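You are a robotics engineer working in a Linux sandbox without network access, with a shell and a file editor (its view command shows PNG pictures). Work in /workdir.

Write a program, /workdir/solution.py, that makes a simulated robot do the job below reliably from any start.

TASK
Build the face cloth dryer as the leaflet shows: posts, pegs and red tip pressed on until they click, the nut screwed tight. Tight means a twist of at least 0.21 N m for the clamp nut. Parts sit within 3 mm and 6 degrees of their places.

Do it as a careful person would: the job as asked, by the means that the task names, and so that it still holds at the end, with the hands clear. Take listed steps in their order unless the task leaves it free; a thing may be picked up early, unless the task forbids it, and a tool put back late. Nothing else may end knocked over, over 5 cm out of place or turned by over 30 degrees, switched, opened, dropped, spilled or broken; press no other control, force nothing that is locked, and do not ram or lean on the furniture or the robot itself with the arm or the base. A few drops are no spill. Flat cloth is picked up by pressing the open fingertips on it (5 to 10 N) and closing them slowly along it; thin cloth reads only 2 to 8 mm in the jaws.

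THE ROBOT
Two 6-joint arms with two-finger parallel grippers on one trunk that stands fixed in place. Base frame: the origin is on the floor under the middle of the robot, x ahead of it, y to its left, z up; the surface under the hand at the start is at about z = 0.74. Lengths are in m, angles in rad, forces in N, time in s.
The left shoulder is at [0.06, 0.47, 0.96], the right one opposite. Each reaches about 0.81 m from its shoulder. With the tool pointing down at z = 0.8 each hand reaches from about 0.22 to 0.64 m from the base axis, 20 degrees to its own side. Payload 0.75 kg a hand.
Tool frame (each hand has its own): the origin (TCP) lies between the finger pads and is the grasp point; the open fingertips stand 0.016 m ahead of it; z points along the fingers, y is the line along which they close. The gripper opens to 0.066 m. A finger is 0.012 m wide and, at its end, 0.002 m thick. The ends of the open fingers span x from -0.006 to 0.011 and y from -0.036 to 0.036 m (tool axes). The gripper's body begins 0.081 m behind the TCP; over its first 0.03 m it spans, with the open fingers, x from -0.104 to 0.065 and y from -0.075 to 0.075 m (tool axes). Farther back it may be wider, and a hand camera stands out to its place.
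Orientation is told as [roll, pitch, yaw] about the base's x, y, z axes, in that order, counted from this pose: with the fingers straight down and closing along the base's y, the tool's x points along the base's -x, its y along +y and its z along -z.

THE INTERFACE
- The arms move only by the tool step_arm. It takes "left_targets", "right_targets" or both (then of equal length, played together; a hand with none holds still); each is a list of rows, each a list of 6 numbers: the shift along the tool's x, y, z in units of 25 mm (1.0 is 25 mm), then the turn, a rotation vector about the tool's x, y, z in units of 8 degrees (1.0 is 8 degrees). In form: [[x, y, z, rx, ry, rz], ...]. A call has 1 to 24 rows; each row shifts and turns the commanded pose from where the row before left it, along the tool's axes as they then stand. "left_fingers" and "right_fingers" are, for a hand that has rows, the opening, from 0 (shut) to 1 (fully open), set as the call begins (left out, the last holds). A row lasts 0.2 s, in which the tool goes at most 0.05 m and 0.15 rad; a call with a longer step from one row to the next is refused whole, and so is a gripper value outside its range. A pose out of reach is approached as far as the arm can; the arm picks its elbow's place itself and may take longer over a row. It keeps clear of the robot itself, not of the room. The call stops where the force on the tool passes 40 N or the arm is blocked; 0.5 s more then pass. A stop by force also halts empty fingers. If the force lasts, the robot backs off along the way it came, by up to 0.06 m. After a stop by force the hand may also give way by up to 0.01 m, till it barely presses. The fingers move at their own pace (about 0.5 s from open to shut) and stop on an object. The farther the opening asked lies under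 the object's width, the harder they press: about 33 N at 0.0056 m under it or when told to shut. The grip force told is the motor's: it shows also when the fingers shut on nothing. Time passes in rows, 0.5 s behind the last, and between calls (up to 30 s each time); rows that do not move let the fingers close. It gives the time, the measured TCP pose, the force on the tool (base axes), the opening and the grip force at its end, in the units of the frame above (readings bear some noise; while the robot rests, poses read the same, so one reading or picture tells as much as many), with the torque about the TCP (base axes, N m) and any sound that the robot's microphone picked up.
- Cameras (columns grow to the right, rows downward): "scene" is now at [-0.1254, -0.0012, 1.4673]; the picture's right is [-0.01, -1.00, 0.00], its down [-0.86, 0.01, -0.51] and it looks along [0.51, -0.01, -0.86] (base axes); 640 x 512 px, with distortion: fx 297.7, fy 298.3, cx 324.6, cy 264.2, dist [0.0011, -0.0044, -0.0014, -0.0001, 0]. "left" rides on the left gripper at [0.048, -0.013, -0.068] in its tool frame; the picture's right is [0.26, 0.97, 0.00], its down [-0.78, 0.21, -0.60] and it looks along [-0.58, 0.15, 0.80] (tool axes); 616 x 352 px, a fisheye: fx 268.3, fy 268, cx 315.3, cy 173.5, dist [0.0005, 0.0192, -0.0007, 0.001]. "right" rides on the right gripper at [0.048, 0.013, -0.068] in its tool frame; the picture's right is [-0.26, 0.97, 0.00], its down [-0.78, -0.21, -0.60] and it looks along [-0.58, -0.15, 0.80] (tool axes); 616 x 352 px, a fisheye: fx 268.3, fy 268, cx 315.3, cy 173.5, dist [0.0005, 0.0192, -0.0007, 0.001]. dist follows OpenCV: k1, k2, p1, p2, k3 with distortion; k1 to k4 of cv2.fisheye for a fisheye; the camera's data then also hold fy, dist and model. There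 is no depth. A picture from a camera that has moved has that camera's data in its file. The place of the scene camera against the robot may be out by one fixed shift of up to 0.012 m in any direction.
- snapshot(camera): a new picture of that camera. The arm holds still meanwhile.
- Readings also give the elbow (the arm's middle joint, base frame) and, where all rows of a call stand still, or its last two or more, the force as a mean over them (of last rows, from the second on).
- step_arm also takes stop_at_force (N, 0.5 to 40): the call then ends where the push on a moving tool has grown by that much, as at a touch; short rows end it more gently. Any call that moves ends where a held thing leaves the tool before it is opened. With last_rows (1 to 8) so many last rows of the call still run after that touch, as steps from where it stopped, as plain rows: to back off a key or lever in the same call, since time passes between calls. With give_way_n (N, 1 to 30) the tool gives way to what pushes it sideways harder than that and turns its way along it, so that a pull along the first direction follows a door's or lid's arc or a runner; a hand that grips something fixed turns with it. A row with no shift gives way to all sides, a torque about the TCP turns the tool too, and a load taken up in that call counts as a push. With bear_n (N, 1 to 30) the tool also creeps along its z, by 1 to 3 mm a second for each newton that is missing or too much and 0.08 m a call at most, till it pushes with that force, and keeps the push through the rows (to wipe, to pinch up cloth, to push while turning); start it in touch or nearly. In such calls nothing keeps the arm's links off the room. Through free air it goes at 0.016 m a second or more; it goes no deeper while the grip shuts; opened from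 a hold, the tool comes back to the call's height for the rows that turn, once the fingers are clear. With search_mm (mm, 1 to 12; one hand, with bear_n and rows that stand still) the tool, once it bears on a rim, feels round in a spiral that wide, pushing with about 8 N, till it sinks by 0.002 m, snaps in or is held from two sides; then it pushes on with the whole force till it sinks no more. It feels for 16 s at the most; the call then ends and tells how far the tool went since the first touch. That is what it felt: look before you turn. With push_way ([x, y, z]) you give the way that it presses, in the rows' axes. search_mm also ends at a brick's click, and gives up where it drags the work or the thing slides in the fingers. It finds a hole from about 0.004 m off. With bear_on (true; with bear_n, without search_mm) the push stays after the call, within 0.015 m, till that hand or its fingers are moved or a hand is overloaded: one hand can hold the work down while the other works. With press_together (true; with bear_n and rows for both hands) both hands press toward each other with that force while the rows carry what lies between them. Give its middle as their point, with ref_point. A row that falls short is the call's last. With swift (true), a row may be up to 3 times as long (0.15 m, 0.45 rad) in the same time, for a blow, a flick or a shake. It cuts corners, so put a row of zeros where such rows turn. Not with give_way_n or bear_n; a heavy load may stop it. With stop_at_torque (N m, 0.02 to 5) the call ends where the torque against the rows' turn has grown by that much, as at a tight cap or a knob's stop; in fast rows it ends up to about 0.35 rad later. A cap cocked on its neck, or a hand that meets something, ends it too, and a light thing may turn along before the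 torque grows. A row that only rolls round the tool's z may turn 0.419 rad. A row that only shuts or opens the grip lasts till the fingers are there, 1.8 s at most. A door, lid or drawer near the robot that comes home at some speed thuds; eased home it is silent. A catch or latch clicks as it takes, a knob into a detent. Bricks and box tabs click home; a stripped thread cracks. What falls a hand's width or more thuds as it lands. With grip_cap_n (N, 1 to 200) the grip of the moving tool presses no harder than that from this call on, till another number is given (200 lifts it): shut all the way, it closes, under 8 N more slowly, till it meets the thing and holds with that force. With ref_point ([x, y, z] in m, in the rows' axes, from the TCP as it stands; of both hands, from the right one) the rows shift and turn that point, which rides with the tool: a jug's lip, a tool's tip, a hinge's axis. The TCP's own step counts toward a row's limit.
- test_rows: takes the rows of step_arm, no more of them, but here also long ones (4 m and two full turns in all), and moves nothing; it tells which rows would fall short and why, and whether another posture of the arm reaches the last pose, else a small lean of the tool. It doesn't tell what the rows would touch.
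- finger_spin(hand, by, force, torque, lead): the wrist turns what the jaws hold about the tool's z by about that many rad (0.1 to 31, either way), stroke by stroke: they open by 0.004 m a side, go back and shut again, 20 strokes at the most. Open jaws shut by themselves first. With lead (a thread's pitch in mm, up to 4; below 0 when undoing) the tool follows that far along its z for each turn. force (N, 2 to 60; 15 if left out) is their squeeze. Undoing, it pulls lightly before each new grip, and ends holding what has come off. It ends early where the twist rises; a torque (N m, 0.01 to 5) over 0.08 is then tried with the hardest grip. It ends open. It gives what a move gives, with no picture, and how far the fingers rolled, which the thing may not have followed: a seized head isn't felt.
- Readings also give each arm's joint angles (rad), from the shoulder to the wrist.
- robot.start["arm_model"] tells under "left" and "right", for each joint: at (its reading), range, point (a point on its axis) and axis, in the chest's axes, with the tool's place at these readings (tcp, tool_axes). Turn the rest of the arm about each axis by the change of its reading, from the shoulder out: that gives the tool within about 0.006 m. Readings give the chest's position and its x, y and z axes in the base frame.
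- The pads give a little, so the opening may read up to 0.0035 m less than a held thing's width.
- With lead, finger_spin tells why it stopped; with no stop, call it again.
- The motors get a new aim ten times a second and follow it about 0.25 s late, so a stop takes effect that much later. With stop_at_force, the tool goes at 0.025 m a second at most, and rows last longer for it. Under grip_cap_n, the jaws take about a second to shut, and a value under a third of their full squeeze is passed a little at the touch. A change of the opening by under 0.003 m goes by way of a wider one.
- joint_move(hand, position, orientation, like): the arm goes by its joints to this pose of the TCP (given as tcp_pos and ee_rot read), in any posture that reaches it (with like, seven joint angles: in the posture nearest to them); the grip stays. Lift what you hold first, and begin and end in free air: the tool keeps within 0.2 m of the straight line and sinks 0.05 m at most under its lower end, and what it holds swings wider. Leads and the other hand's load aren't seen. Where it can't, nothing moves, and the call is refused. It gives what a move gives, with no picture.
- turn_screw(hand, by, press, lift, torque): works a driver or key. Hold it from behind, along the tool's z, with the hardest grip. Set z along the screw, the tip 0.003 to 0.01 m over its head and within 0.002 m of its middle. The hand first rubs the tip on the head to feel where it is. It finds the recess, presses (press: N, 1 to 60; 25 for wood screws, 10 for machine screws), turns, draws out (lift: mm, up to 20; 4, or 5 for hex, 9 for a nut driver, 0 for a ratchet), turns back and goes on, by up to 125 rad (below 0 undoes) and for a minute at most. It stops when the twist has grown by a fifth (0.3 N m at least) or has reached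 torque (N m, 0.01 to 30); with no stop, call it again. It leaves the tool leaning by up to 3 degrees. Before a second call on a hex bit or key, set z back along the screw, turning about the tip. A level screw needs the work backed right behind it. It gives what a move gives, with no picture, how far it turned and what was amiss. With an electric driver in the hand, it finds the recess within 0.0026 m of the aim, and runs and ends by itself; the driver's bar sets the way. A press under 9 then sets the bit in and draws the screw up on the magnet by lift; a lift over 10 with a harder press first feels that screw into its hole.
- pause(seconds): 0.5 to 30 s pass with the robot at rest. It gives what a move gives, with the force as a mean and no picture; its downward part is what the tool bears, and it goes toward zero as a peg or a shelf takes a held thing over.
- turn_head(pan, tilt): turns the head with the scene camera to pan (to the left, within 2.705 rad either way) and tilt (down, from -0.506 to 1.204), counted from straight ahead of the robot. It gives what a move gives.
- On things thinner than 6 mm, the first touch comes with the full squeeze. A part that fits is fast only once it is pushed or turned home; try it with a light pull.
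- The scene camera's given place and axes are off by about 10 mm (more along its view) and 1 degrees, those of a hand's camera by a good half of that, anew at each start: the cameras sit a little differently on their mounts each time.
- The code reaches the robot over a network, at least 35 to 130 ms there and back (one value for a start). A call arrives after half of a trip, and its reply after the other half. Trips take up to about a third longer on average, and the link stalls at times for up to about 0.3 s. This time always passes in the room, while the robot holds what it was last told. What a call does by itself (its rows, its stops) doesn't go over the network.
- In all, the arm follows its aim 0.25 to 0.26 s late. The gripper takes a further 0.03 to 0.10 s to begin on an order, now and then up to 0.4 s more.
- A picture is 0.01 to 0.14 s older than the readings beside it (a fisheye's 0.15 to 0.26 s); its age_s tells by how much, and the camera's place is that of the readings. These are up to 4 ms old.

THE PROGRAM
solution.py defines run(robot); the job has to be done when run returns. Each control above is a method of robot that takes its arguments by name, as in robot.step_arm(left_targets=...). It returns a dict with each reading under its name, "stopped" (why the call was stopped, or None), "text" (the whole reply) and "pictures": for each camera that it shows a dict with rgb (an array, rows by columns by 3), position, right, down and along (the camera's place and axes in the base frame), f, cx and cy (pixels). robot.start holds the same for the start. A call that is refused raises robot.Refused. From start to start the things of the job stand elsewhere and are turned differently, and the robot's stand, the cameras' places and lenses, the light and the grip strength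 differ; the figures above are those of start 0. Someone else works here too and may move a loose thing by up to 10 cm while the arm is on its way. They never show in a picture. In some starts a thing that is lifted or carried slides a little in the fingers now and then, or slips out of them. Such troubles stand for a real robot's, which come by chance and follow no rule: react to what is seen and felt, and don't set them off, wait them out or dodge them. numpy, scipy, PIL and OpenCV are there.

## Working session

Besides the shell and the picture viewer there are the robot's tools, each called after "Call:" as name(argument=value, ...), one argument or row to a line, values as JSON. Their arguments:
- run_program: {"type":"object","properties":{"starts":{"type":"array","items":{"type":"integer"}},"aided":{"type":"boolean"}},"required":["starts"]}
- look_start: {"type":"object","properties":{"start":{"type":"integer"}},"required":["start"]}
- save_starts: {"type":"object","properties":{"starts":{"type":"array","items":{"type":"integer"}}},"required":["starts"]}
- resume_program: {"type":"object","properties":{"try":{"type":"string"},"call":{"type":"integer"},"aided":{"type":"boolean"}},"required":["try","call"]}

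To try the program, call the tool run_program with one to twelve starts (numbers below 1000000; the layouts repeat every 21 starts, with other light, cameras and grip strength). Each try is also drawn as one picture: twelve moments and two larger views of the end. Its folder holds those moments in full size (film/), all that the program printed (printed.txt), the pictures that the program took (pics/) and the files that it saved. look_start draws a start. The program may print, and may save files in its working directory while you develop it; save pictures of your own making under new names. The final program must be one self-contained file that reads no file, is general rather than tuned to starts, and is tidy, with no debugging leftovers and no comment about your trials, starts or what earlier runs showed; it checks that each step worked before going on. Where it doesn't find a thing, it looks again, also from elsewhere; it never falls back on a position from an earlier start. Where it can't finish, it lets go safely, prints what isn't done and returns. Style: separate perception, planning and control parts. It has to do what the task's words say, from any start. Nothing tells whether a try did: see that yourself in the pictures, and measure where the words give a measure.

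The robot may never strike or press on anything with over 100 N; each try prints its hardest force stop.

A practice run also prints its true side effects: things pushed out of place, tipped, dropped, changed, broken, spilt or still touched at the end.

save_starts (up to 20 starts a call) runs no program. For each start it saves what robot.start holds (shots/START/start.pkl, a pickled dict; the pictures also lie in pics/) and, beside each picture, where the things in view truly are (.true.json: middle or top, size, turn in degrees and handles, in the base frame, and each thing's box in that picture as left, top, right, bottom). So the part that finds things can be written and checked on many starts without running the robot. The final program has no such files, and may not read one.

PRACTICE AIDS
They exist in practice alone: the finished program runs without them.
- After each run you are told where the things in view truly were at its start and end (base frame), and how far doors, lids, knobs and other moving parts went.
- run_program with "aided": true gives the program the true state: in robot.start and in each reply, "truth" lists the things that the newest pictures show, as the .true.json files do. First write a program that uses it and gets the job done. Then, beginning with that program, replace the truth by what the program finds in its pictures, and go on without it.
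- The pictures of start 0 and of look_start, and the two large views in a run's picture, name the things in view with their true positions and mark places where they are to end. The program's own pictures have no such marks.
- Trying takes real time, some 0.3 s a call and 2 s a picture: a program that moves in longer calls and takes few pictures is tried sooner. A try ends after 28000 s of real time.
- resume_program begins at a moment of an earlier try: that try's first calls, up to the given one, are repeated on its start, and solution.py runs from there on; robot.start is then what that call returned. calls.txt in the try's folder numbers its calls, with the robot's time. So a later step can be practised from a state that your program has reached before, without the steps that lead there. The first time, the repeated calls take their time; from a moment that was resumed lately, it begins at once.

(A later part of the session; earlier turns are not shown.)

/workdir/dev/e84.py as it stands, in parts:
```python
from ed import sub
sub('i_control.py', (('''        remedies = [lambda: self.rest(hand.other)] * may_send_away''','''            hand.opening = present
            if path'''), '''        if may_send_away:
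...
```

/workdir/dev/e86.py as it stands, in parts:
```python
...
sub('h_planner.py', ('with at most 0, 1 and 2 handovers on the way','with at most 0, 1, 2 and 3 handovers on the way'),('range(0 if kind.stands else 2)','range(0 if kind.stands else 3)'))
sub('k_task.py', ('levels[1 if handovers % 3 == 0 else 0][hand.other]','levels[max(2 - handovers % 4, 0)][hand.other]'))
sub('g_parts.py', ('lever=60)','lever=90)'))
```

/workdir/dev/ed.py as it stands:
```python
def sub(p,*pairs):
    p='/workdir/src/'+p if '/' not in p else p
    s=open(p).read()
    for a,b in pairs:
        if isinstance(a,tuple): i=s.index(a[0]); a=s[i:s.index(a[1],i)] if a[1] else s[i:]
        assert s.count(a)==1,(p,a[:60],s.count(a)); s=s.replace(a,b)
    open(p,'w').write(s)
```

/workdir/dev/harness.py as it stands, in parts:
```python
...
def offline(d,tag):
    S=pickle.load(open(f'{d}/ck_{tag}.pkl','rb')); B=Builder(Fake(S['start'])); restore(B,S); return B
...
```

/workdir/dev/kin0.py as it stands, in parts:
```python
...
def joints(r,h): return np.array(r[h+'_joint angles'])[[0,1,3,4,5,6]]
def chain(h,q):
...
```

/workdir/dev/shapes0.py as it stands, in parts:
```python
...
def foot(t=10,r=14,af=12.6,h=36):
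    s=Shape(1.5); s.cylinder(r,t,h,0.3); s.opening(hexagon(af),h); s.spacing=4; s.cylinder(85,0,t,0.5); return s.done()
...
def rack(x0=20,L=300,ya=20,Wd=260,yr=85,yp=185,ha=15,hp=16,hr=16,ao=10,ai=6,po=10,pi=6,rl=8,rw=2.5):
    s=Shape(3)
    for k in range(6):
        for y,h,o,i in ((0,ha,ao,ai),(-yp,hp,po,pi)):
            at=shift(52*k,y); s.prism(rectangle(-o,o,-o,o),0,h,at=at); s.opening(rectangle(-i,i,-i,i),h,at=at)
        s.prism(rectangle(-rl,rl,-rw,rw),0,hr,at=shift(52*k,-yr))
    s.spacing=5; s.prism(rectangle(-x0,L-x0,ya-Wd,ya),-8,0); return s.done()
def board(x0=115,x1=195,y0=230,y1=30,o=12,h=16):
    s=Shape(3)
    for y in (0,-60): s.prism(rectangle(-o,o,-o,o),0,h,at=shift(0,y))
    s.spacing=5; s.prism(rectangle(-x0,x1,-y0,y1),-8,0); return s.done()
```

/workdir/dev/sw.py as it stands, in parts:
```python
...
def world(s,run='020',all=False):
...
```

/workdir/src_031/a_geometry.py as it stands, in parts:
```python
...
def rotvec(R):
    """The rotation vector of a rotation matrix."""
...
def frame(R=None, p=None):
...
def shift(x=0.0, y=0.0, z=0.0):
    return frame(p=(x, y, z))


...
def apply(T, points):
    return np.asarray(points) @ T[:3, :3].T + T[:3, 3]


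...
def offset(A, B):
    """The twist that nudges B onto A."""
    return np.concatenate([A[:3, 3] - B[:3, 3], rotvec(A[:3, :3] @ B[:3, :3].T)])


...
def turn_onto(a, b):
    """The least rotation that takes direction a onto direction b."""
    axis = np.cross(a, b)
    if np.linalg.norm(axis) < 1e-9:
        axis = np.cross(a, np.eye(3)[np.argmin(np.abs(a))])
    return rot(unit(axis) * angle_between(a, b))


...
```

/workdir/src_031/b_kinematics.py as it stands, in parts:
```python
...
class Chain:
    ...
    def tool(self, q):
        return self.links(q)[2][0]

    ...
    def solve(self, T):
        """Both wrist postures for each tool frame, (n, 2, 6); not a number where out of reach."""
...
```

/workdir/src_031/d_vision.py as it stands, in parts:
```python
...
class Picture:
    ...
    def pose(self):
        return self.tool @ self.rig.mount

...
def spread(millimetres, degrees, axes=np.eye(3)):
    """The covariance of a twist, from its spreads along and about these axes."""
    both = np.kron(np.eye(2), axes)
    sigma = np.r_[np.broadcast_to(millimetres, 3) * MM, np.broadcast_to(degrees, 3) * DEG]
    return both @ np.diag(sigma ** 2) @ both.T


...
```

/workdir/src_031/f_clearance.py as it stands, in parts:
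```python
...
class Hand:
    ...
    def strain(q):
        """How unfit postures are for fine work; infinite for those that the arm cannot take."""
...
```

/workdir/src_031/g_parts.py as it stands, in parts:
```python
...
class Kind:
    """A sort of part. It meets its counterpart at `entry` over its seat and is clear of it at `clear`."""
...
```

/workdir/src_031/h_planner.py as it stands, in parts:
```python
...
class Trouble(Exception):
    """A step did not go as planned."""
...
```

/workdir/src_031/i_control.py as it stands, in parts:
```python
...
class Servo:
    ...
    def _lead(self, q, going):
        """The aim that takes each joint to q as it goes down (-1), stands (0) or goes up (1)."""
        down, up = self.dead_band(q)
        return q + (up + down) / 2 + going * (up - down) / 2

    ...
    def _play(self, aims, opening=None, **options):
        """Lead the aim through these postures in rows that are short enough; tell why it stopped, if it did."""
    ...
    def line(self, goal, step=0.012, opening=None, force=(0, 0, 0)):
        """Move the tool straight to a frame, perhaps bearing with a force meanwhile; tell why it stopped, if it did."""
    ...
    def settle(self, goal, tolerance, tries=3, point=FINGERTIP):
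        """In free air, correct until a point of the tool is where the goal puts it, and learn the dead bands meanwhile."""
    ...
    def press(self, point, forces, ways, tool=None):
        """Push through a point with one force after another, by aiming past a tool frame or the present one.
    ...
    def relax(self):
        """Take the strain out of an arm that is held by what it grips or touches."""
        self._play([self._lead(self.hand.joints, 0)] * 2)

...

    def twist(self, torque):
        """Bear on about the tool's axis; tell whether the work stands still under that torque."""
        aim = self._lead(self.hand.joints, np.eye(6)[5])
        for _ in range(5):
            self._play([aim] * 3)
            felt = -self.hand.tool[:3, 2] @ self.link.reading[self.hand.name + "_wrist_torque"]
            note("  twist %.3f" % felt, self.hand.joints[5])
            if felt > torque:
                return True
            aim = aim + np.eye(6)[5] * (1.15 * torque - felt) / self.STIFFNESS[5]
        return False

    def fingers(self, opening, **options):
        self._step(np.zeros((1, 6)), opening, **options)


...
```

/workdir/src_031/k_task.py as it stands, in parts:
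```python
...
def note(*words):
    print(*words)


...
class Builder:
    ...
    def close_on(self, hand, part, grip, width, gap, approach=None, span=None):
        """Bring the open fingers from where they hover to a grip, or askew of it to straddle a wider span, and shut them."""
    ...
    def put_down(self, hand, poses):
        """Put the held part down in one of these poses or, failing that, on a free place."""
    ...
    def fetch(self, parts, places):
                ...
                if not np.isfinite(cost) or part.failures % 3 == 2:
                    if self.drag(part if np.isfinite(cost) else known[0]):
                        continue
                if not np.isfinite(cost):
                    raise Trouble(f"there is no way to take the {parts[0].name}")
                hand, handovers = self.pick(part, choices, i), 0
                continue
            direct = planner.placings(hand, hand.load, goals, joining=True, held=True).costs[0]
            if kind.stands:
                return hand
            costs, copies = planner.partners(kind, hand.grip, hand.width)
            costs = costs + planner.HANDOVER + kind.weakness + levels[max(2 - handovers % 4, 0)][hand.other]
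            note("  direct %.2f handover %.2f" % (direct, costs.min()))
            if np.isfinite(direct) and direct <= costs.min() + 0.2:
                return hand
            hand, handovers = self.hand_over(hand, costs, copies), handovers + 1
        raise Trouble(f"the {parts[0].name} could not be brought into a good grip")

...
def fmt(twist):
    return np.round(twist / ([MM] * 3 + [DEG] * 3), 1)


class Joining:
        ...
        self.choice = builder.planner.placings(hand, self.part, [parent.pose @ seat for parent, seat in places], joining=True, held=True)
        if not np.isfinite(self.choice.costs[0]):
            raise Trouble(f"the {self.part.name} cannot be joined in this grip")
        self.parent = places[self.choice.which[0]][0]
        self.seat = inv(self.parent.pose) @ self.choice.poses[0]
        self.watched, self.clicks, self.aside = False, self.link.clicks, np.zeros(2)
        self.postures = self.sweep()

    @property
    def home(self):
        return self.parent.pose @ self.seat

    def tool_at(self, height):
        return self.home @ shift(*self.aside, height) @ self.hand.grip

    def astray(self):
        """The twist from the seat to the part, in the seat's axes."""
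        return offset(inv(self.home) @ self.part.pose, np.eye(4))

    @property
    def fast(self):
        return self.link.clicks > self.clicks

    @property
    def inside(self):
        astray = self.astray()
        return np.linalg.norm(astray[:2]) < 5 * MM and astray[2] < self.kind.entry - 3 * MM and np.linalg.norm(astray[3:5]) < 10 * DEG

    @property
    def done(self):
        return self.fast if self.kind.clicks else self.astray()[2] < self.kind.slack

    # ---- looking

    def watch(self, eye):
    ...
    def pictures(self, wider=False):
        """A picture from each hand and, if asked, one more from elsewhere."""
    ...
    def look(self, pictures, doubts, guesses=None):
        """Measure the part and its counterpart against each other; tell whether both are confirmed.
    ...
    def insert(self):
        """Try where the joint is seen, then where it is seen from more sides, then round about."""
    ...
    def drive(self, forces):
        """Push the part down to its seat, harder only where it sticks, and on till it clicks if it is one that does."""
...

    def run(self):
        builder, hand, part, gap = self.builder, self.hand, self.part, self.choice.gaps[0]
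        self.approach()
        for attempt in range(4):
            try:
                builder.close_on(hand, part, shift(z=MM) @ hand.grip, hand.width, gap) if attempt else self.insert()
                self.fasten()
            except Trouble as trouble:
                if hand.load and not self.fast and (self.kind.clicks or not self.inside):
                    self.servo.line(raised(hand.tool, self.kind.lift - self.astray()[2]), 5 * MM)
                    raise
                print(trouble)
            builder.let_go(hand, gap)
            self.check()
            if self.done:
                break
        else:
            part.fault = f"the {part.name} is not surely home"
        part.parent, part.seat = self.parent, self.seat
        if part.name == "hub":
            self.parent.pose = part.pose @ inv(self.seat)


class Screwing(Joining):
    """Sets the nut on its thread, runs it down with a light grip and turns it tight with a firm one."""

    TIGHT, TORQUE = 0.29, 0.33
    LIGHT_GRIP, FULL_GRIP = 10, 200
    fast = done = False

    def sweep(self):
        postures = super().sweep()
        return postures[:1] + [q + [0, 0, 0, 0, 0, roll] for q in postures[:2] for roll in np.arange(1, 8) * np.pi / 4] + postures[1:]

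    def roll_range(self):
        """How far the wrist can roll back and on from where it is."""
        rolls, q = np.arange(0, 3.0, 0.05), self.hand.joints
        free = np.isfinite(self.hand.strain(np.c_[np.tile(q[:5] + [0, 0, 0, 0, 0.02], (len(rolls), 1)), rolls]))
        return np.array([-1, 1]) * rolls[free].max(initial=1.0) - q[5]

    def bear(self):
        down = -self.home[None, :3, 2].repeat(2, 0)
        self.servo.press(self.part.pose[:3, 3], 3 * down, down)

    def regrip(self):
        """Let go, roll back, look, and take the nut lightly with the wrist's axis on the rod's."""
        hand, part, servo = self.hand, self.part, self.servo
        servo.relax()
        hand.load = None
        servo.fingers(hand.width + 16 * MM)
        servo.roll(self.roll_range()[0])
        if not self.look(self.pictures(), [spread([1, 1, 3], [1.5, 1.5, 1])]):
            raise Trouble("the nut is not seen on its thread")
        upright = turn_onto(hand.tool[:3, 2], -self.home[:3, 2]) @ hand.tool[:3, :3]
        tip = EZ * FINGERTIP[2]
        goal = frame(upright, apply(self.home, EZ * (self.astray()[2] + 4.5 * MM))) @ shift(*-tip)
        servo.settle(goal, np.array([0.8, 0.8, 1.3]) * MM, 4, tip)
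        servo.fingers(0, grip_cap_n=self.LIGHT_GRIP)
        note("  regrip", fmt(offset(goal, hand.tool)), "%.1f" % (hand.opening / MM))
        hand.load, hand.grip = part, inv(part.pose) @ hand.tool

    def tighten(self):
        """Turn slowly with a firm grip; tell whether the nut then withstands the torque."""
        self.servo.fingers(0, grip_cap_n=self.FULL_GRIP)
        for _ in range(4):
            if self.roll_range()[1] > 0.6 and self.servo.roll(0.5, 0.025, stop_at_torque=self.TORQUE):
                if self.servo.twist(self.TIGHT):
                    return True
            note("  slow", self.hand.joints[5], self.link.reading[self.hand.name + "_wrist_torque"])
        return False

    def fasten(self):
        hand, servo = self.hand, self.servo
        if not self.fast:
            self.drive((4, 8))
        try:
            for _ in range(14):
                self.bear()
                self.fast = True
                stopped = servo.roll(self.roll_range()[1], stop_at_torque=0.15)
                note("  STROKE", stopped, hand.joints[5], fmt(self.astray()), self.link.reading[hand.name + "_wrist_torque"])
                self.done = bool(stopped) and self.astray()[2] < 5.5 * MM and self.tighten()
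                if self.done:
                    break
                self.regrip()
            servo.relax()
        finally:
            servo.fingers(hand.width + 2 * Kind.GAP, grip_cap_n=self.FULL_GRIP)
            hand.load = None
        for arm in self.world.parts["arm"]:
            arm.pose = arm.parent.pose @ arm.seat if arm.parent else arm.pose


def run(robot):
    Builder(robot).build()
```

```bash
cd /workdir/dev; grep -n "FINGERTIP =" ../src/*.py; cat > e1.py <<'EOF'
from ed import sub
sub('i_control.py',(('    def twist(self, torque):','    def fingers(self, opening'),'''    @property
    def torque(self):
        """The torque felt against a roll of the wrist."""
        return -self.hand.tool[:3, 2] @ self.link.reading[self.hand.name + "_wrist_torque"]

    def twist(self, torque):
        """Turn on about the tool's axis in small steps; tell whether the work then withstands about that torque."""
        roll, felt = np.eye(6)[5], [0.0] * 2
        aim = self._lead(self.hand.joints, roll)
        for _ in range(22):
            aim = aim + roll * (max(1.15 * torque - felt[-1], 0) / self.STIFFNESS[5] + 0.015 * (felt[-1] < 0.7 * torque))
            self._play([aim] * 3)
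            felt.append(self.torque)
            note("  twist %.3f %.3f %.1f" % (felt[-1], self.hand.joints[5], self.hand.opening / MM))
            if np.mean(felt[-3:]) > torque:
                return True
        return np.mean(felt[-6:]) > 0.9 * torque

'''))
sub('k_task.py',
(('class Screwing(Joining):','def run(robot):'),'''class Screwing(Joining):
    """Sets the nut on its thread, runs it down with a light grip and turns it tight with a firm one."""

    TIGHT = 0.31  # as read, which includes the wrist's own friction
    LIGHT_GRIP, FULL_GRIP = 16, 200
    fast = done = False

    def sweep(self):
        postures = super().sweep()
        return postures[:1] + [q + [0, 0, 0, 0, 0, roll] for q in postures[:2] for roll in np.arange(1, 8) * np.pi / 4] + postures[1:]

    def roll_range(self):
        """How far the wrist can roll back and on from where it is."""
        rolls, q = np.arange(0, 3.0, 0.05), self.hand.joints
        free = np.isfinite(self.hand.strain(np.c_[np.tile(q[:5] + [0, 0, 0, 0, 0.02], (len(rolls), 1)), rolls]))
        return np.array([-1, 1]) * rolls[free].max(initial=1.0) - q[5]

    def retake(self, firmly=False):
        """Let go, roll back, look, and take the nut again: lightly on the wrist's axis, or firmly in the middle of the pads."""
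        hand, part, servo = self.hand, self.part, self.servo
        servo.relax()
        hand.load = None
        servo.fingers(hand.width + 16 * MM)
        servo.roll(self.roll_range()[0])
        if not any(self.look(self.pictures(wider), [spread([1, 1, 3], [1.5, 1.5, 1])]) for wider in (False, True)):
            raise Trouble("the nut is not seen on its thread")
        upright = turn_onto(hand.tool[:3, 2], -self.home[:3, 2]) @ hand.tool[:3, :3]
        tip = FINGERTIP * [0.8 if firmly else 0.1, 0, 1]
        goal = frame(upright, apply(self.home, EZ * (self.astray()[2] + 4.5 * MM))) @ shift(*-tip)
        if np.linalg.norm(offset(goal, hand.tool)[:3]) > 15 * MM:
            servo.line(goal @ shift(z=-8 * MM))
        servo.settle(goal, np.array([0.8, 0.8, 1.3]) * MM, 4, tip)
        servo.fingers(0, grip_cap_n=self.FULL_GRIP if firmly else self.LIGHT_GRIP)
        note("  regrip", fmt(offset(goal, hand.tool)), "%.1f" % (hand.opening / MM))
        hand.load, hand.grip = part, inv(part.pose) @ hand.tool

    def stroke(self):
        """Turn the nut as far as the wrist can, in slow stages lest the fingers slide off it; tell whether it stalled."""
        servo, down = self.servo, -self.home[None, :3, 2].repeat(2, 0)
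        servo.press(self.part.pose[:3, 3], 3 * down, down)
        self.fast = True
        for angle in [self.roll_range()[1] / 3] * 3:
            stopped = servo.roll(angle, 0.13, stop_at_torque=0.13)
            note("  STROKE", bool(stopped), "%.2f %.3f %.1f" % (self.hand.joints[5], servo.torque, self.hand.opening / MM), fmt(self.astray()))
            if stopped or servo.torque > 0.18:
                return True
        return False

    def fasten(self):
        hand, servo = self.hand, self.servo
        if not self.fast:
            self.drive((4, 8))
        try:
            for _ in range(18):
                if self.stroke() and self.astray()[2] < 5.5 * MM:
                    self.retake(firmly=True)
                    self.done = servo.twist(self.TIGHT)
                if self.done:
                    break
                self.retake()
            servo.relax()
        finally:
            hand.load = None
            servo.fingers(hand.width + 2 * Kind.GAP, grip_cap_n=self.FULL_GRIP)
        for arm in self.world.parts["arm"]:
            arm.pose = arm.parent.pose @ arm.seat if arm.parent else arm.pose


'''),
('''    def run(self):
        builder, hand, part, gap = self.builder, self.hand, self.part, self.choice.gaps[0]
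''','''    def retake(self):
        self.builder.close_on(self.hand, self.part, shift(z=MM) @ self.hand.grip, self.hand.width, self.choice.gaps[0])

    def run(self):
        builder, hand, part, gap = self.builder, self.hand, self.part, self.choice.gaps[0]
'''),
('builder.close_on(hand, part, shift(z=MM) @ hand.grip, hand.width, gap) if attempt else self.insert()','self.retake() if attempt else self.insert()'),
('''            if kind.stands:
                return hand
            costs, copies''','''            if kind.stands:
                if np.isfinite(direct):
                    return hand
                self.put_down(hand, [])
                hand = None
                continue
            costs, copies'''))
EOF
python e1.py; python nl.py 031_start19 0 2000 'moved|fits|push|hover|touch|joint|crown' | grep -E "nut|!!|search|board" | cut -c1-200 | head -90
```

```text
../src/f_clearance.py:54:FINGERTIP = np.array([3.3, 0, 16.6]) * MM
52 92s search ['peg'] [0.359 -0.606] [0.845 0.584]
147 295s tidy nut [0.421 0.37 0.753] later nan
157 314s board board 0.001805805992099896 ((0.7927262328846315), 486) ((0.7677137128040549), 486)
157 314s board rack 0.0016857375931388918 ((0.7834120930089999), 1449) ((0.7711837921732273), 1449)
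157 314s search ['peg'] [0.557 -0.478] [0.837 -0.198]
182 365s board board 0.0018488211142257405 ((0.7929715386012556), 486) ((0.7715675061575934), 486)
182 365s board rack 0.0016312344720797456 ((0.7790290552062881), 1449) ((0.7700305954983822), 1449)
182 365s search ['peg'] [0.542 -0.47 ] [0.822 -0.19 ]
205 413s board board 0.0019331119825604093 ((0.7959942208775681), 486) ((0.7508534285414901), 486)
205 413s board rack 0.0026884406084215495 ((0.7826420760080722), 1449) ((0.6928117767678755), 1449)
205 413s search ['peg'] [0.544 -0.47 ] [0.824 -0.19 ]
271 519s tidy nut [0.421 0.37 0.753] later nan
818 1313s pick nut inf None [[inf, inf]]
821 1321s look nut 0.65 [-0.6 1.8 -0.1 -0.2 1.4 0.6]
821 1321s drag nut [0.421 0.371 0.753] [0.064 -0.064 0 ] [-0.258 0.393 2.097 -0.007 0.607 0.021]
830 1338s board board 0.0021574337195165993 ((0.9651892248756382), 486) ((0.8829149457509734), 486)
830 1338s board rack 0.0072616463683816135 ((0.8358967377810091), 1322) ((0.6177501209156534), 1318)
830 1338s search ['nut'] [0.359 0.2 ] [0.592 0.48 ]
843 1368s pick nut inf None [[inf, inf]]
845 1374s look nut 0.68 [-0.1 0.3 -0.7 0.1 2.1 2.1]
845 1374s drag nut [0.457 0.336 0.754] [0.029 -0.008 0 ] [-0.319 0.516 1.85 -0.004 0.794 0.04 ]
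853 1385s board board 0.00218703845187157 ((0.9605763134977007), 486) ((0.8902241289475218), 486)
853 1385s board rack 0.0069223982483596624 ((0.8288912071076193), 1320) ((0.6189276642960945), 1318)
853 1385s search ['nut'] [0.359 0.192] [0.612 0.472]
869 1417s pick nut inf None [[inf, inf]]
871 1423s look nut 0.58 [0.9 0.2 -0.4 0.5 0.3 -0.1]
871 1423s drag nut [0.481 0.332 0.754] [0.015 0.026 0 ] [-0.312 0.503 1.888 -0.014 0.612 -0.04 ]
880 1435s board board 0.002179969721573749 ((0.9592003058784695), 486) ((0.8916410175661587), 486)
880 1435s board rack 0.007298224371326711 ((0.8282848839761031), 1321) ((0.6187177763019955), 1318)
880 1435s search ['nut'] [0.359 0.205] [0.628 0.485]
892 1460s pick nut inf None [[inf, inf]]
894 1466s look nut 0.61 [1.2 -0.1 -0.8 -0.1 0.5 0.2]
894 1466s drag nut [0.497 0.354 0.755] [-0.008 -0.029 0 ] [-0.247 0.587 1.707 -0.001 0.849 -0.058]
902 1477s board board 0.002198213602418675 ((0.9563375344741559), 486) ((0.8948380822298139), 486)
902 1477s board rack 0.007298965663331325 ((0.8354339626811139), 1322) ((0.6193857325926475), 1318)
902 1477s search ['nut'] [0.359 0.199] [0.633 0.479]
915 1508s pick nut inf None [[inf, inf]]
917 1514s look nut 0.63 [0.4 0.7 0.1 1.4 3.2 -1.4]
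917 1514s drag nut [0.49 0.326 0.753] [0.008 0.029 0 ] [-0.318 0.617 1.657 -0.019 0.905 -0.003]
926 1526s board board 0.0021505303301039835 ((0.9590903857334863), 486) ((0.8826951365264911), 486)
926 1526s board rack 0.0069844849163379075 ((0.8350818206491278), 1320) ((0.6156789655513004), 1318)
926 1526s search ['nut'] [0.359 0.201] [0.634 0.481]
939 1553s pick nut inf None [[inf, inf]]
941 1558s look nut 0.56 [2.1 0.3 -0.1 -1.8 0.8 0 ]
941 1558s !! trying again: the nut is not where it was seen
943 1562s board board 0.0021685823998661147 ((0.9590378427377679), 486) ((0.893636620312024), 486)
943 1562s board rack 0.006941788823076778 ((0.8289562796629265), 1320) ((0.6203840361648489), 1318)
943 1562s search ['nut'] [0.359 0.209] [0.636 0.489]
954 1585s pick nut inf None [[inf, inf]]
956 1590s look nut 0.59 [0.4 1.1 0.1 -0.1 3.2 -0.1]
956 1590s drag nut [0.497 0.35 0.753] [-0.015 -0.026 0 ] [-0.254 0.575 1.742 -0.014 0.777 0.121]
965 1603s board board 0.0021775353235346517 ((0.9579091347793186), 486) ((0.8920595351089089), 486)
965 1603s board rack 0.006914684793395354 ((0.8280550548894532), 1320) ((0.6261248930707228), 1318)
965 1603s search ['nut'] [0.359 0.197] [0.63 0.477]
982 1631s pick nut inf None [[inf, inf]]
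984 1636s look nut 0.63 [0.1 -0.2 -1.4 -0.3 1.7 -0.8]
984 1636s drag nut [0.48 0.328 0.754] [0.015 0.026 0 ] [-0.323 0.481 1.939 0.003 0.525 0.029]
993 1648s board board 0.002139730192010525 ((0.9562812427171131), 486) ((0.881846688159756), 486)
993 1648s board rack 0.007317897285175012 ((0.8399523701076789), 1322) ((0.6223697747207695), 1318)
993 1648s search ['nut'] [0.359 0.2 ] [0.627 0.48 ]
1012 1689s pick nut inf None [[inf, inf]]
1014 1695s look nut 0.48 [-0.4 -0.2 -1.3 0.8 3.2 1.8]
1014 1695s !! trying again: the nut is not where it was seen
1016 1698s board board 0.00217037224716482 ((0.9588051864350431), 486) ((0.8903966772493669), 486)
1016 1698s board rack 0.006990209695957095 ((0.8295175275278455), 1320) ((0.6240801479742708), 1318)
1016 1698s search ['nut'] [0.359 0.213] [0.636 0.493]
1033 1728s pick nut inf None [[inf, inf]]
1035 1733s look nut 0.67 [0.2 0 -1.6 -0.8 3.8 0.4]
1035 1733s drag nut [0.496 0.353 0.754] [-0.008 -0.029 0 ] [-0.24 0.548 1.789 -0.032 0.725 0.019]
1042 1744s board board 0.002249017931940267 ((0.9583392568693332), 486) ((0.8823092795260605), 486)
1042 1744s board rack 0.007227209099407161 ((0.8376311927816483), 1320) ((0.620870113132318), 1318)
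1042 1744s search ['nut'] [0.359 0.198] [0.632 0.478]
1053 1767s pick nut inf None [[inf, inf]]
1055 1772s look nut 0.57 [0.3 0.6 -1.3 2 0.3 0.8]
1055 1772s drag nut [0.49 0.329 0.755] [0.008 0.029 0 ] [-0.318 0.589 1.696 -0.001 0.861 -0.011]
1064 1785s board board 0.0022040450736628414 ((0.9638317580249379), 486) ((0.8881490658348241), 486)
1064 1785s board rack 0.0073176748367980715 ((0.8323999130508796), 1322) ((0.6244047677718576), 1318)
1064 1785s search ['nut'] [0.359 0.203] [0.633 0.483]
1077 1811s pick nut inf None [[inf, inf]]
1079 1816s look nut 0.61 [0.1 0.6 -0.6 1.3 -4.2 0.6]
1079 1816s drag nut [0.496 0.357 0.755] [-0.008 -0.029 0 ] [-0.241 0.576 1.722 0 0.827 -0.079]
1086 1827s board board 0.0022044976756863677 ((0.9611586554412663), 486) ((0.8777070782694716), 486)
1086 1827s board rack 0.007291863235649898 ((0.8313741072145295), 1322) ((0.6218671818934431), 1318)
1086 1827s search ['nut'] [0.359 0.202] [0.632 0.482]
1099 1856s pick nut inf None [[inf, inf]]
1101 1862s look nut 0.62 [0.3 -0.8 0.1 0.1 -4 0.2]
1101 1862s drag nut [0.489 0.329 0.755] [0.008 0.029 0 ] [-0.309 0.596 1.688 -0.02 0.87 -0.029]
1109 1874s board board 0.002189565709065644 ((0.9638151957306339), 486) ((0.882674277359985), 486)
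1109 1874s board rack 0.007321409708329896 ((0.8320366363601539), 1322) ((0.621840337740641), 1318)
1109 1874s search ['nut'] [0.359 0.203] [0.633 0.483]
```

```bash
cd /workdir/dev; grep -E "site|  foot|pick nut" ../runs/031_start*/notes.txt ../runs/029_start*/notes.txt | awk -F'/' '{print $3 $4}' | cut -c1-140 | awk '!/pick nut inf/ || c++<1'; ls ../runs/031_start19/ | head -50 | tr '\n' ' '; cat ../src/f_clearance.py | sed -n 50,200p
```

```text
031_start16notes.txt:[76 176s 46c] site [ 0.398 -0.137  0.74 ] from [ 0.558 -0.016  0.74 ] [0.695, 0.474]
031_start16notes.txt:[200 391s 71c] site [ 0.398 -0.137  0.74 ] from [ 0.558 -0.016  0.74 ] [0.695, 0.474]
031_start16notes.txt:[210 405s 71c]   foot 0.94 [ 0.402 -0.138  0.74 ]
031_start16notes.txt:[210 405s 71c] site [ 0.402 -0.138  0.74 ] from [ 0.402 -0.138  0.74 ] [0.698, 0.476]
031_start16notes.txt:[933 1626s 187c]  pick nut 0.24 right [[inf, 0.22]]
031_start17notes.txt:[73 173s 45c] site [0.339 0.062 0.74 ] from [ 0.477 -0.019  0.74 ] [0.494, 0.601]
031_start17notes.txt:[142 278s 58c]   foot 0.79 [0.342 0.061 0.74 ]
031_start17notes.txt:[142 278s 58c] site [0.342 0.061 0.74 ] from [0.342 0.061 0.74 ] [0.496, 0.601]
031_start17notes.txt:[642 1022s 141c]  pick nut 0.54 left [[0.54, inf]]
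031_start18notes.txt:[44 82s 39c] site [ 0.363 -0.1    0.739] from [ 0.363 -0.1    0.739] [0.645, 0.479]
031_start18notes.txt:[701 1162s 178c]  pick nut 0.35 right [[inf, 0.34]]
031_start19notes.txt:[82 179s 48c] site [ 0.439 -0.093  0.74 ] from [ 0.607 -0.016  0.74 ] [0.679, 0.535]
031_start19notes.txt:[271 519s 80c]   foot 0.69 [ 0.454 -0.101  0.739]
031_start19notes.txt:[271 519s 80c] site [ 0.454 -0.101  0.739] from [ 0.454 -0.101  0.739] [0.694, 0.54]
031_start19notes.txt:[818 1313s 170c]  pick nut inf None [[inf, inf]]
031_start22notes.txt:[48 91s 43c] site [0.341 0.062 0.74 ] from [0.546 0.009 0.74 ] [0.495, 0.602]
031_start22notes.txt:[91 215s 57c] site [0.341 0.062 0.74 ] from [0.546 0.009 0.74 ] [0.495, 0.602]
031_start22notes.txt:[114 243s 57c]   foot 0.91 [0.351 0.072 0.739]
031_start22notes.txt:[114 243s 57c] site [0.351 0.072 0.739] from [0.351 0.072 0.739] [0.493, 0.615]
031_start22notes.txt:[661 1105s 156c]  pick nut 0.58 left [[0.55, inf]]
031_start22notes.txt:[692 1162s 158c]  pick nut 0.67 left [[0.66, inf]]
031_start33notes.txt:[45 84s 40c] site [ 0.436 -0.148  0.74 ] from [ 0.585 -0.047  0.74 ] [0.723, 0.494]
031_start33notes.txt:[331 628s 88c]   foot 0.94 [ 0.441 -0.147  0.741]
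031_start33notes.txt:[331 628s 88c] site [ 0.436 -0.148  0.74 ] from [ 0.441 -0.147  0.741] [0.723, 0.494]
031_start33notes.txt:[348 645s 89c]   foot 0.79 [ 0.438 -0.15   0.74 ]
031_start33notes.txt:[348 645s 89c] site [ 0.438 -0.15   0.74 ] from [ 0.438 -0.15   0.74 ] [0.726, 0.495]
031_start33notes.txt:[1078 1895s 233c]  pick nut 0.19 right [[inf, 0.18]]
031_start34notes.txt:[47 84s 44c] site [0.354 0.081 0.74 ] from [ 0.502 -0.02   0.74 ] [0.488, 0.624]
031_start34notes.txt:[109 236s 57c] site [0.354 0.081 0.74 ] from [ 0.501 -0.019  0.74 ] [0.488, 0.624]
031_start34notes.txt:[127 258s 57c]   foot 0.91 [0.333 0.094 0.74 ]
031_start34notes.txt:[127 258s 57c] site [0.333 0.094 0.74 ] from [0.333 0.094 0.74 ] [0.465, 0.626]
031_start34notes.txt:[590 952s 152c]  pick nut 0.37 left [[0.36, inf]]
031_start35notes.txt:[77 187s 44c] site [0.341 0.063 0.74 ] from [ 0.524 -0.036  0.739] [0.495, 0.603]
031_start35notes.txt:[142 291s 57c]   foot 0.77 [0.368 0.053 0.742]
031_start35notes.txt:[142 291s 57c] site [0.341 0.063 0.74 ] from [0.368 0.053 0.742] [0.495, 0.603]
031_start35notes.txt:[164 314s 58c]   foot 0.77 [0.332 0.069 0.742]
031_start35notes.txt:[164 314s 58c] site [0.332 0.069 0.742] from [0.332 0.069 0.742] [0.484, 0.604]
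031_start35notes.txt:[720 1116s 149c]  pick nut 0.16 left [[0.15, inf]]
031_start36notes.txt:[83 185s 45c] site [ 0.393 -0.133  0.74 ] from [ 0.582 -0.022  0.74 ] [0.689, 0.474]
031_start36notes.txt:[197 399s 71c] site [ 0.393 -0.133  0.74 ] from [ 0.582 -0.022  0.738] [0.689, 0.474]
031_start36notes.txt:[215 425s 72c]   foot 0.84 [ 0.4   -0.137  0.739]
031_start36notes.txt:[215 425s 72c] site [ 0.4   -0.137  0.739] from [ 0.4   -0.137  0.739] [0.696, 0.476]
029_start10notes.txt:[54 90s 47c] site [ 0.447 -0.175  0.74 ] from [ 0.609 -0.054  0.74 ] [0.752, 0.487]
029_start10notes.txt:[220 423s 84c]   foot 0.87 [ 0.449 -0.171  0.739]
029_start10notes.txt:[220 423s 84c] site [ 0.449 -0.171  0.739] from [ 0.449 -0.171  0.739] [0.75, 0.491]
029_start10notes.txt:[778 1278s 176c]  pick nut 0.27 right [[inf, 0.26]]
029_start12notes.txt:[46 91s 45c] site [ 0.436 -0.149  0.74 ] from [ 0.585 -0.047  0.74 ] [0.724, 0.495]
029_start12notes.txt:[177 363s 69c] site [ 0.436 -0.149  0.74 ] from [ 0.585 -0.047  0.74 ] [0.724, 0.495]
029_start12notes.txt:[328 648s 100c] site [ 0.436 -0.149  0.74 ] from [ 0.585 -0.048  0.74 ] [0.724, 0.495]
029_start12notes.txt:[343 665s 101c]   foot 0.91 [ 0.441 -0.15   0.74 ]
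029_start12notes.txt:[343 665s 101c] site [ 0.441 -0.15   0.74 ] from [ 0.441 -0.15   0.74 ] [0.728, 0.498]
029_start13notes.txt:[49 93s 46c] site [0.353 0.078 0.74 ] from [ 0.501 -0.023  0.74 ] [0.489, 0.622]
029_start13notes.txt:[86 208s 54c] site [0.353 0.078 0.74 ] from [ 0.501 -0.023  0.74 ] [0.489, 0.622]
029_start13notes.txt:[103 253s 60c] site [0.353 0.078 0.74 ] from [ 0.501 -0.023  0.74 ] [0.489, 0.622]
029_start13notes.txt:[120 289s 68c] site [0.353 0.078 0.74 ] from [ 0.502 -0.022  0.741] [0.489, 0.622]
029_start13notes.txt:[141 313s 69c]   foot 0.92 [0.346 0.081 0.741]
029_start13notes.txt:[141 313s 69c] site [0.346 0.081 0.741] from [0.346 0.081 0.741] [0.482, 0.621]
029_start13notes.txt:[669 1081s 150c]  pick nut 0.36 left [[0.35, inf]]
029_start14notes.txt:[48 94s 47c] site [0.339 0.063 0.74 ] from [ 0.525 -0.038  0.739] [0.494, 0.602]
029_start14notes.txt:[98 220s 57c] site [0.339 0.063 0.74 ] from [ 0.525 -0.038  0.739] [0.494, 0.602]
029_start14notes.txt:[115 258s 67c] site [0.339 0.063 0.74 ] from [ 0.526 -0.037  0.74 ] [0.494, 0.602]
029_start14notes.txt:[134 280s 68c]   foot 0.89 [0.348 0.059 0.742]
029_start14notes.txt:[134 280s 68c] site [0.339 0.063 0.74 ] from [0.348 0.059 0.742] [0.494, 0.602]
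029_start14notes.txt:[153 305s 68c]   foot 0.88 [0.343 0.063 0.739]
029_start14notes.txt:[153 305s 68c] site [0.343 0.063 0.739] from [0.343 0.063 0.739] [0.495, 0.604]
029_start14notes.txt:[652 1037s 138c]  pick nut 0.39 left [[0.38, inf]]
aims.pkl calls.txt ck_arm1.pkl ck_arm2.pkl ck_arm3.pkl ck_arm4.pkl ck_arm5.pkl ck_arm6.pkl ck_coupler1.pkl ck_cover1.pkl ck_dish1.pkl ck_foot.pkl ck_hub1.pkl ck_shortpost1.pkl ck_survey.pkl ck_threadedpost1.pkl ck_trouble1014.pkl ck_trouble1316.pkl ck_trouble1416.pkl ck_trouble1461.pkl ck_trouble684.pkl ck_trouble941.pkl film film.png fits.pkl log.pkl n0 notes.txt pics printed.txt solution.py 
FINGER_CLOUD = finger_cloud()
PALM_CLOUD = Cloud(np.vstack(PALM.skins(16 * MM)), 8 * MM)
LINK_BALL = Cloud(np.zeros((1, 3)), 55 * MM)
FINGERTIP = np.array([3.3, 0, 16.6]) * MM
WIDE_OPEN = 66 * MM


def gripper_room(tools, openings, obstacles, most=10 * MM):
    """How near the obstacles come to a gripper at each of these tool frames."""
    aside = np.tile(np.eye(4), (len(tools), 1, 1))
    room = PALM_CLOUD.room(tools, obstacles, most)
    for side in (1, -1):
        aside[:, 1, 1], aside[:, 1, 3] = side, side * np.asarray(openings) / 2
        room = FINGER_CLOUD.room(tools @ aside, obstacles, room)
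    return room


def gripper_bodies(tool, opening):
    return [Body("palm", PALM, pose=tool)] + [Body("finger", FINGER, pose=tool @ side) for side in finger_frames(opening)]


class Hand:
    """One arm as the planner knows it. Its joint angles are always those that would be read."""

    SWEEP = np.array([0.55, 0.55, 0.42, 0.18, 0.22, 0.1])

    def __init__(self, name, rig):
        self.name, self.rig = name, rig
        self.shoulder = rig.chain.shoulder
        self.rest = np.array([0.0, -0.75, 1.9, 0.0, 1.3, 0.0])
        self.joints = self.opening = self.load = self.grip = self.width = self.other = None

    @property
    def tool(self):
        return self.rig.tool(self.joints)

    def reach(self, places):
        """How far places are from the shoulder, seen from above."""
        return np.linalg.norm((places - self.shoulder)[..., :2], axis=-1)

    def tools(self, q):
        return shift(*self.rig.errors[6:9]) @ self.rig.chain.links(q + self.rig.errors[:6])[2]

    def nearest(self, tools, q):
        errors = self.rig.errors
        return self.rig.chain.nearest(shift(*-errors[6:9]) @ tools, q + errors[:6]) - errors[:6]

    def toward(self, tool, q):
        """The posture near q for a frame; if that is out of reach, one that gives up the frame's turn before its place."""
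        exact, weights = self.nearest(tool, q), np.repeat([1, 0.03], 3)
        if np.isfinite(exact).all() and (exact > Chain.LOW).all() and (exact < Chain.HIGH).all() and exact[2] > 0.3:
            return exact
        low, high = np.minimum(q, Chain.LOW + [0.03, 0.03, 0.3, 0.03, 0.03, 0.03]), np.maximum(q, Chain.HIGH - 0.03)
        return least_squares(lambda x: np.r_[weights * offset(tool, self.rig.tool(x)), 0.005 * (x - q)], q, bounds=(low - 1e-6, high + 1e-6)).x

    @staticmethod
    def strain(q):
        """How unfit postures are for fine work; infinite for those that the arm cannot take."""
        slack = np.minimum(q - Chain.LOW, Chain.HIGH - q).min(-1)
        bend, wrist = q[..., 2] - 0.2, np.abs(q[..., 4])
        motor_in = wrist - 1.65 - 0.55 * ramp(np.cos(q[..., 5]) * np.sign(q[..., 4]), -0.8, 0.1)
        cost = 0.5 * ramp(slack, 0.3, 0.05) + 0.8 * ramp(bend, 0.75, 0.2) ** 2 + 0.4 * ramp(wrist, 0.35, 0.05)
        cost = cost + 0.1 * np.abs(q[..., 3]) + 0.02 * np.abs(q[..., 5])
        return np.where((slack > 0.04) & (bend > 0.2) & (motor_in < 0), cost, np.inf)

    def postures(self, tools, *side_trips):
        """For each tool frame the best posture and its strain, if short straight moves reach its side trips."""
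        errors = self.rig.errors
        both = wrap(self.rig.chain.solve(shift(*-errors[6:9]) @ tools) - errors[:6])
        costs = self.strain(both)
        for trip in side_trips:
            i, k = np.nonzero(np.isfinite(costs))
            there = self.nearest(trip[i], both[i, k])
            costs[i, k] += np.where(np.abs(there - both[i, k]).max(1) < 0.9, 0.2 * self.strain(there), np.inf)
        return both[np.arange(len(both)), costs.argmin(1)], costs.min(1)

    def link_room(self, q, obstacles, room):
        elbow, wrist, _ = self.rig.chain.links(q)
        balls = [(self.shoulder + 2 * elbow) / 3] + [elbow + share * (wrist - elbow) for share in np.linspace(0, 1, 7)]
        poses = np.tile(np.eye(4), (len(balls) * len(elbow), 1, 1))
        poses[:, :3, 3] = np.vstack(balls)
        return LINK_BALL.room(poses, obstacles, np.tile(np.broadcast_to(room, len(elbow)), len(balls))).reshape(len(balls), -1).min(0)

    def room(self, q, obstacles, most=30 * MM):
        """How near the obstacles come to the arm, with what it holds, in each posture."""
        tools = self.tools(q)
        room = self.link_room(q, obstacles, gripper_room(tools, self.opening, obstacles, most))
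        return self.load.kind.cloud.room(tools @ inv(self.grip), obstacles, room) if self.load else room

    def bodies(self, q=None):
        """The arm as a set of obstacles."""
        q = self.joints if q is None else q
        elbow, wrist, _ = (x[0] for x in self.rig.chain.links(q))
        links = [Body("link", LINK, pose=frame(turn_onto(EZ, b - a), a)) for a, b in ((self.shoulder, elbow), (elbow, wrist))]
        return links + gripper_bodies(self.rig.tool(q), self.opening)


def find_path(hand, goal, obstacles, front_edge, rng, strict, margin=20 * MM):
    """Postures after the present one, with straight free ways between them, that end at the goal; or None.

    The margin is less near an end that has less room. A strict path gains it soon, and keeps a load well over the table.
    """
    ends = np.array([hand.joints, goal])
    room_at_ends, gain = hand.room(ends, obstacles), 0.12 if strict else 0.035
    least_x = min(front_edge + 0.04, hand.tools(ends)[:, 0, 3].min() - 5 * MM) - 0.06 * (not strict) if hand.load else 0.15
    leeway = 0.02 if np.isfinite(hand.strain(ends)).all() else 0.1

    def free(q):
        away = np.linalg.norm((q[:, None] - ends) * hand.SWEEP, axis=2)
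        needed = np.minimum(margin, (room_at_ends - 1.5 * MM + gain * away).min(1))
        ok = (np.isfinite(hand.strain(q)) | (away.min(1) < leeway)) & (hand.tools(q)[:, 0, 3] > least_x)
        ok[ok] = hand.room(q[ok], obstacles, margin + MM) > needed[ok]
        return ok

    def way_free(a, b):
        steps = int(np.abs(b - a) @ hand.SWEEP / (14 * MM)) + 2
        return free(np.linspace(a, b, steps)[2::5]).all() and free(np.linspace(a, b, steps)).all()

    if way_free(*ends):
        return [goal]
    lifts = [hand.nearest(shift(z=up) @ hand.tools(ends) @ shift(z=-back), ends)
             for up in (0, 0.04, 0.09, 0.16) for back in (0, 0.04, 0.09) if up or back]
    lifts += [ends + [0, -a, a * b, 0, a * c, 0] for a in (0.2, 0.45) for b, c in ((0, 1), (0.7, 0))]
    nodes, known = np.vstack([ends] + [q[free(q)] for q in (np.nan_to_num(np.vstack(lifts), nan=9.0),)]), {}
    for attempt in range(5 if strict else 10):
        share = rng.random((min(40 + 20 * attempt, 140), 1))
        extra = ends[0] + share * (ends[1] - ends[0]) - [0, 0.25, 0, 0, 0, 0]
        extra = extra + rng.normal(size=extra.shape) * [0.2, 0.25, 0.25, 0.3, 0.4, 0.4] * (1 + 0.4 * (attempt % 5))
        nodes = np.vstack([nodes, extra[free(extra)]])
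        steps = np.abs(nodes[:, None] - nodes)
        lengths = (steps * [1.7, 1.7, 1.3, 1, 1, 1]).max(2) + 0.5 * steps @ hand.SWEEP + 0.35
        for _ in range(60):
            for (a, b), ok in known.items():
                lengths[a, b] = lengths[b, a] = lengths[a, b] * ok
            before = dijkstra(lengths, indices=0, return_predecessors=True)[1]
            route = [1]
            while before[route[0]] >= 0:
                route.insert(0, before[route[0]])
            if route[0] != 0:
                break
            for a, b in zip(route, route[1:]):
                if (a, b) not in known:
                    known[a, b] = way_free(nodes[a], nodes[b])
                if not known[a, b]:
                    break
            else:
                return list(nodes[route[1:]])
    return None
```

```bash
cd /workdir/dev; cat ../src/b_kinematics.py | sed -n 1,72p; cat > t113.py <<'EOF'
from harness import *
B=offline('/workdir/runs/031_start19','cover1'); W=B.world; P=B.planner
print('edge',W.front_edge,'board',W.board.pose[:3,3],np.degrees(rotvec(W.board.pose[:3,:3])),W.board.shape.low,W.board.shape.high,'rack',W.rack.pose[:3,3],np.degrees(rotvec(W.rack.pose[:3,:3])),W.rack.shape.low,W.rack.shape.high)
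print(W.foot.shape.low,W.foot.shape.high, W.parts['dish'][0].shape.high)
h=W.hands[1]
for z in (1.02,1.04,1.06,1.08,1.10):
  row=[]
  for r in np.arange(0.47,0.6,0.01):
    T=frame(UPRIGHT,h.shoulder*[1,1,0]+[r*0.7071,r*0.7071,z]); q=h.rig.chain.solve(T[None])[0]; q=q[np.abs(q[:,4]).argmin()] if np.isfinite(q).any() else q[0]
    row.append('%.2f/%.2f'%(q[2],abs(q[4])))
  print(z,' '.join(row))
print(W.parts['threaded post'][0].pose@shift(z=.1386))
EOF
python t113.py
```

```text
# ======================================================================
# Kinematics of one arm
# ======================================================================

def _turns(axis, angles):
    """Rotations about a coordinate axis (1 is y, 2 is z), one for each angle."""
    i, j = ((2, 0), (0, 1))[axis - 1]
    R = np.zeros((len(angles), 3, 3))
    R[:, axis, axis] = 1
    R[:, i, i] = R[:, j, j] = np.cos(angles)
    R[:, j, i] = np.sin(angles)
    R[:, i, j] = -R[:, j, i]
    return R


class Chain:
    """Waist, shoulder, elbow, forearm roll, wrist pitch and wrist roll."""

    UPPER = np.array([0.05955, 0.0, 0.3])
    FORE, HAND = 0.2997, 0.1995
    LOW = np.array([-3.05, -1.81, 0.035, -3.05, -1.83, -3.05])
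    HIGH = np.array([3.05, 1.22, 3.10, 3.05, 2.19, 3.05])

    def __init__(self, shoulder):
        self.shoulder = np.array(shoulder, float)

    def links(self, q):
        """Elbows, wrists and tool frames for rows of joint angles."""
        q = np.atleast_2d(q)
        R = _turns(2, q[:, 0]) @ _turns(1, q[:, 1])
        elbow = self.shoulder + R @ self.UPPER
        R = R @ _turns(1, q[:, 2])
        wrist = elbow + R[:, :, 2] * self.FORE
        T = np.tile(np.eye(4), (len(q), 1, 1))
        T[:, :3, :3] = R @ _turns(2, q[:, 3]) @ _turns(1, q[:, 4]) @ _turns(2, q[:, 5])
        T[:, :3, 3] = wrist + T[:, :3, 2] * self.HAND
        return elbow, wrist, T

    def tool(self, q):
        return self.links(q)[2][0]

    def jacobian(self, q, point):
        """How a point that rides with the tool, and the tool's turn, follow the joints; in base axes."""
        elbow, wrist, T = (x[0] for x in self.links(q))
        side, fore = rz(q[0])[:, 1], unit(wrist - elbow)
        axes = np.array([EZ, side, side, fore, rot(fore * q[3]) @ side, T[:3, 2]])
        pivots = np.array([self.shoulder, self.shoulder, elbow, wrist, wrist, wrist])
        return np.vstack([np.cross(axes, point - pivots).T, axes.T])

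    def solve(self, T):
        """Both wrist postures for each tool frame, (n, 2, 6); not a number where out of reach."""
        T = np.reshape(T, (-1, 4, 4))
        way = T[:, :3, 3] - T[:, :3, 2] * self.HAND - self.shoulder
        upper, crook = np.linalg.norm(self.UPPER), np.arctan2(self.UPPER[0], self.UPPER[2])
        cosine = ((way ** 2).sum(1) - upper ** 2 - self.FORE ** 2) / (2 * upper * self.FORE)
        bend = np.where(np.abs(cosine) < 1, np.arccos(np.clip(cosine, -1, 1)), np.nan)
        waist = np.arctan2(way[:, 1], way[:, 0])
        lean = np.arctan2(np.hypot(way[:, 0], way[:, 1]), way[:, 2]) - crook
        lean = lean - np.arctan2(self.FORE * np.sin(bend), upper + self.FORE * np.cos(bend))
        M = (_turns(2, waist) @ _turns(1, lean + bend + crook)).transpose(0, 2, 1) @ T[:, :3, :3]
        postures = [[waist, lean, bend + crook, np.arctan2(s * M[:, 1, 2], s * M[:, 0, 2]),
                     s * np.arccos(np.clip(M[:, 2, 2], -1, 1)), np.arctan2(s * M[:, 2, 1], -s * M[:, 2, 0])]
                    for s in (1, -1)]
        return np.array(postures).transpose(2, 0, 1)

    def nearest(self, T, q):
        """For each tool frame the posture nearest to its q, unwrapped; limits are not heeded."""
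        steps = wrap(self.solve(T) - np.reshape(q, (-1, 1, 6)))
        first = np.abs(steps[:, 0]).sum(1, keepdims=True) <= np.abs(steps[:, 1]).sum(1, keepdims=True)
        return (q + np.where(first, steps[:, 0], steps[:, 1])).reshape(np.shape(T)[:-2] + (6,))
edge 0.369493166554958 board [0.532 0.384 0.747] [-0.15  -0.151 -0.077] [-0.114 -0.234 -0.008] [0.205 0.035 0.015] rack [ 0.446 -0.207  0.748] [-0.077 -0.306 -0.116] [-0.029 -0.244 -0.008] [0.288 0.024 0.015]
[-0.085 -0.085  0.   ] [0.085 0.085 0.036] [0.07  0.07  0.018]
1.02 1.16/1.59 1.09/1.61 1.02/1.64 0.95/1.67 0.86/1.70 0.77/1.75 0.65/1.80 0.49/1.87 nan/nan nan/nan nan/nan nan/nan nan/nan
1.04 1.08/1.66 1.02/1.68 0.94/1.71 0.86/1.75 0.76/1.79 0.65/1.84 0.49/1.91 nan/nan nan/nan nan/nan nan/nan nan/nan nan/nan
1.06 1.00/1.73 0.92/1.76 0.84/1.79 0.75/1.83 0.63/1.88 0.47/1.96 nan/nan nan/nan nan/nan nan/nan nan/nan nan/nan nan/nan
1.08 0.90/1.81 0.82/1.84 0.72/1.88 0.60/1.94 0.42/2.02 nan/nan nan/nan nan/nan nan/nan nan/nan nan/nan nan/nan nan/nan
1.1 0.78/1.90 0.68/1.94 0.55/2.00 0.32/2.10 nan/nan nan/nan nan/nan nan/nan nan/nan nan/nan nan/nan nan/nan nan/nan
[[-0.844  0.537 -0.008  0.453]
 [-0.537 -0.844 -0.    -0.099]
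 [-0.007  0.004  1.     1.03 ]
 [ 0.     0.     0.     1.   ]]
```

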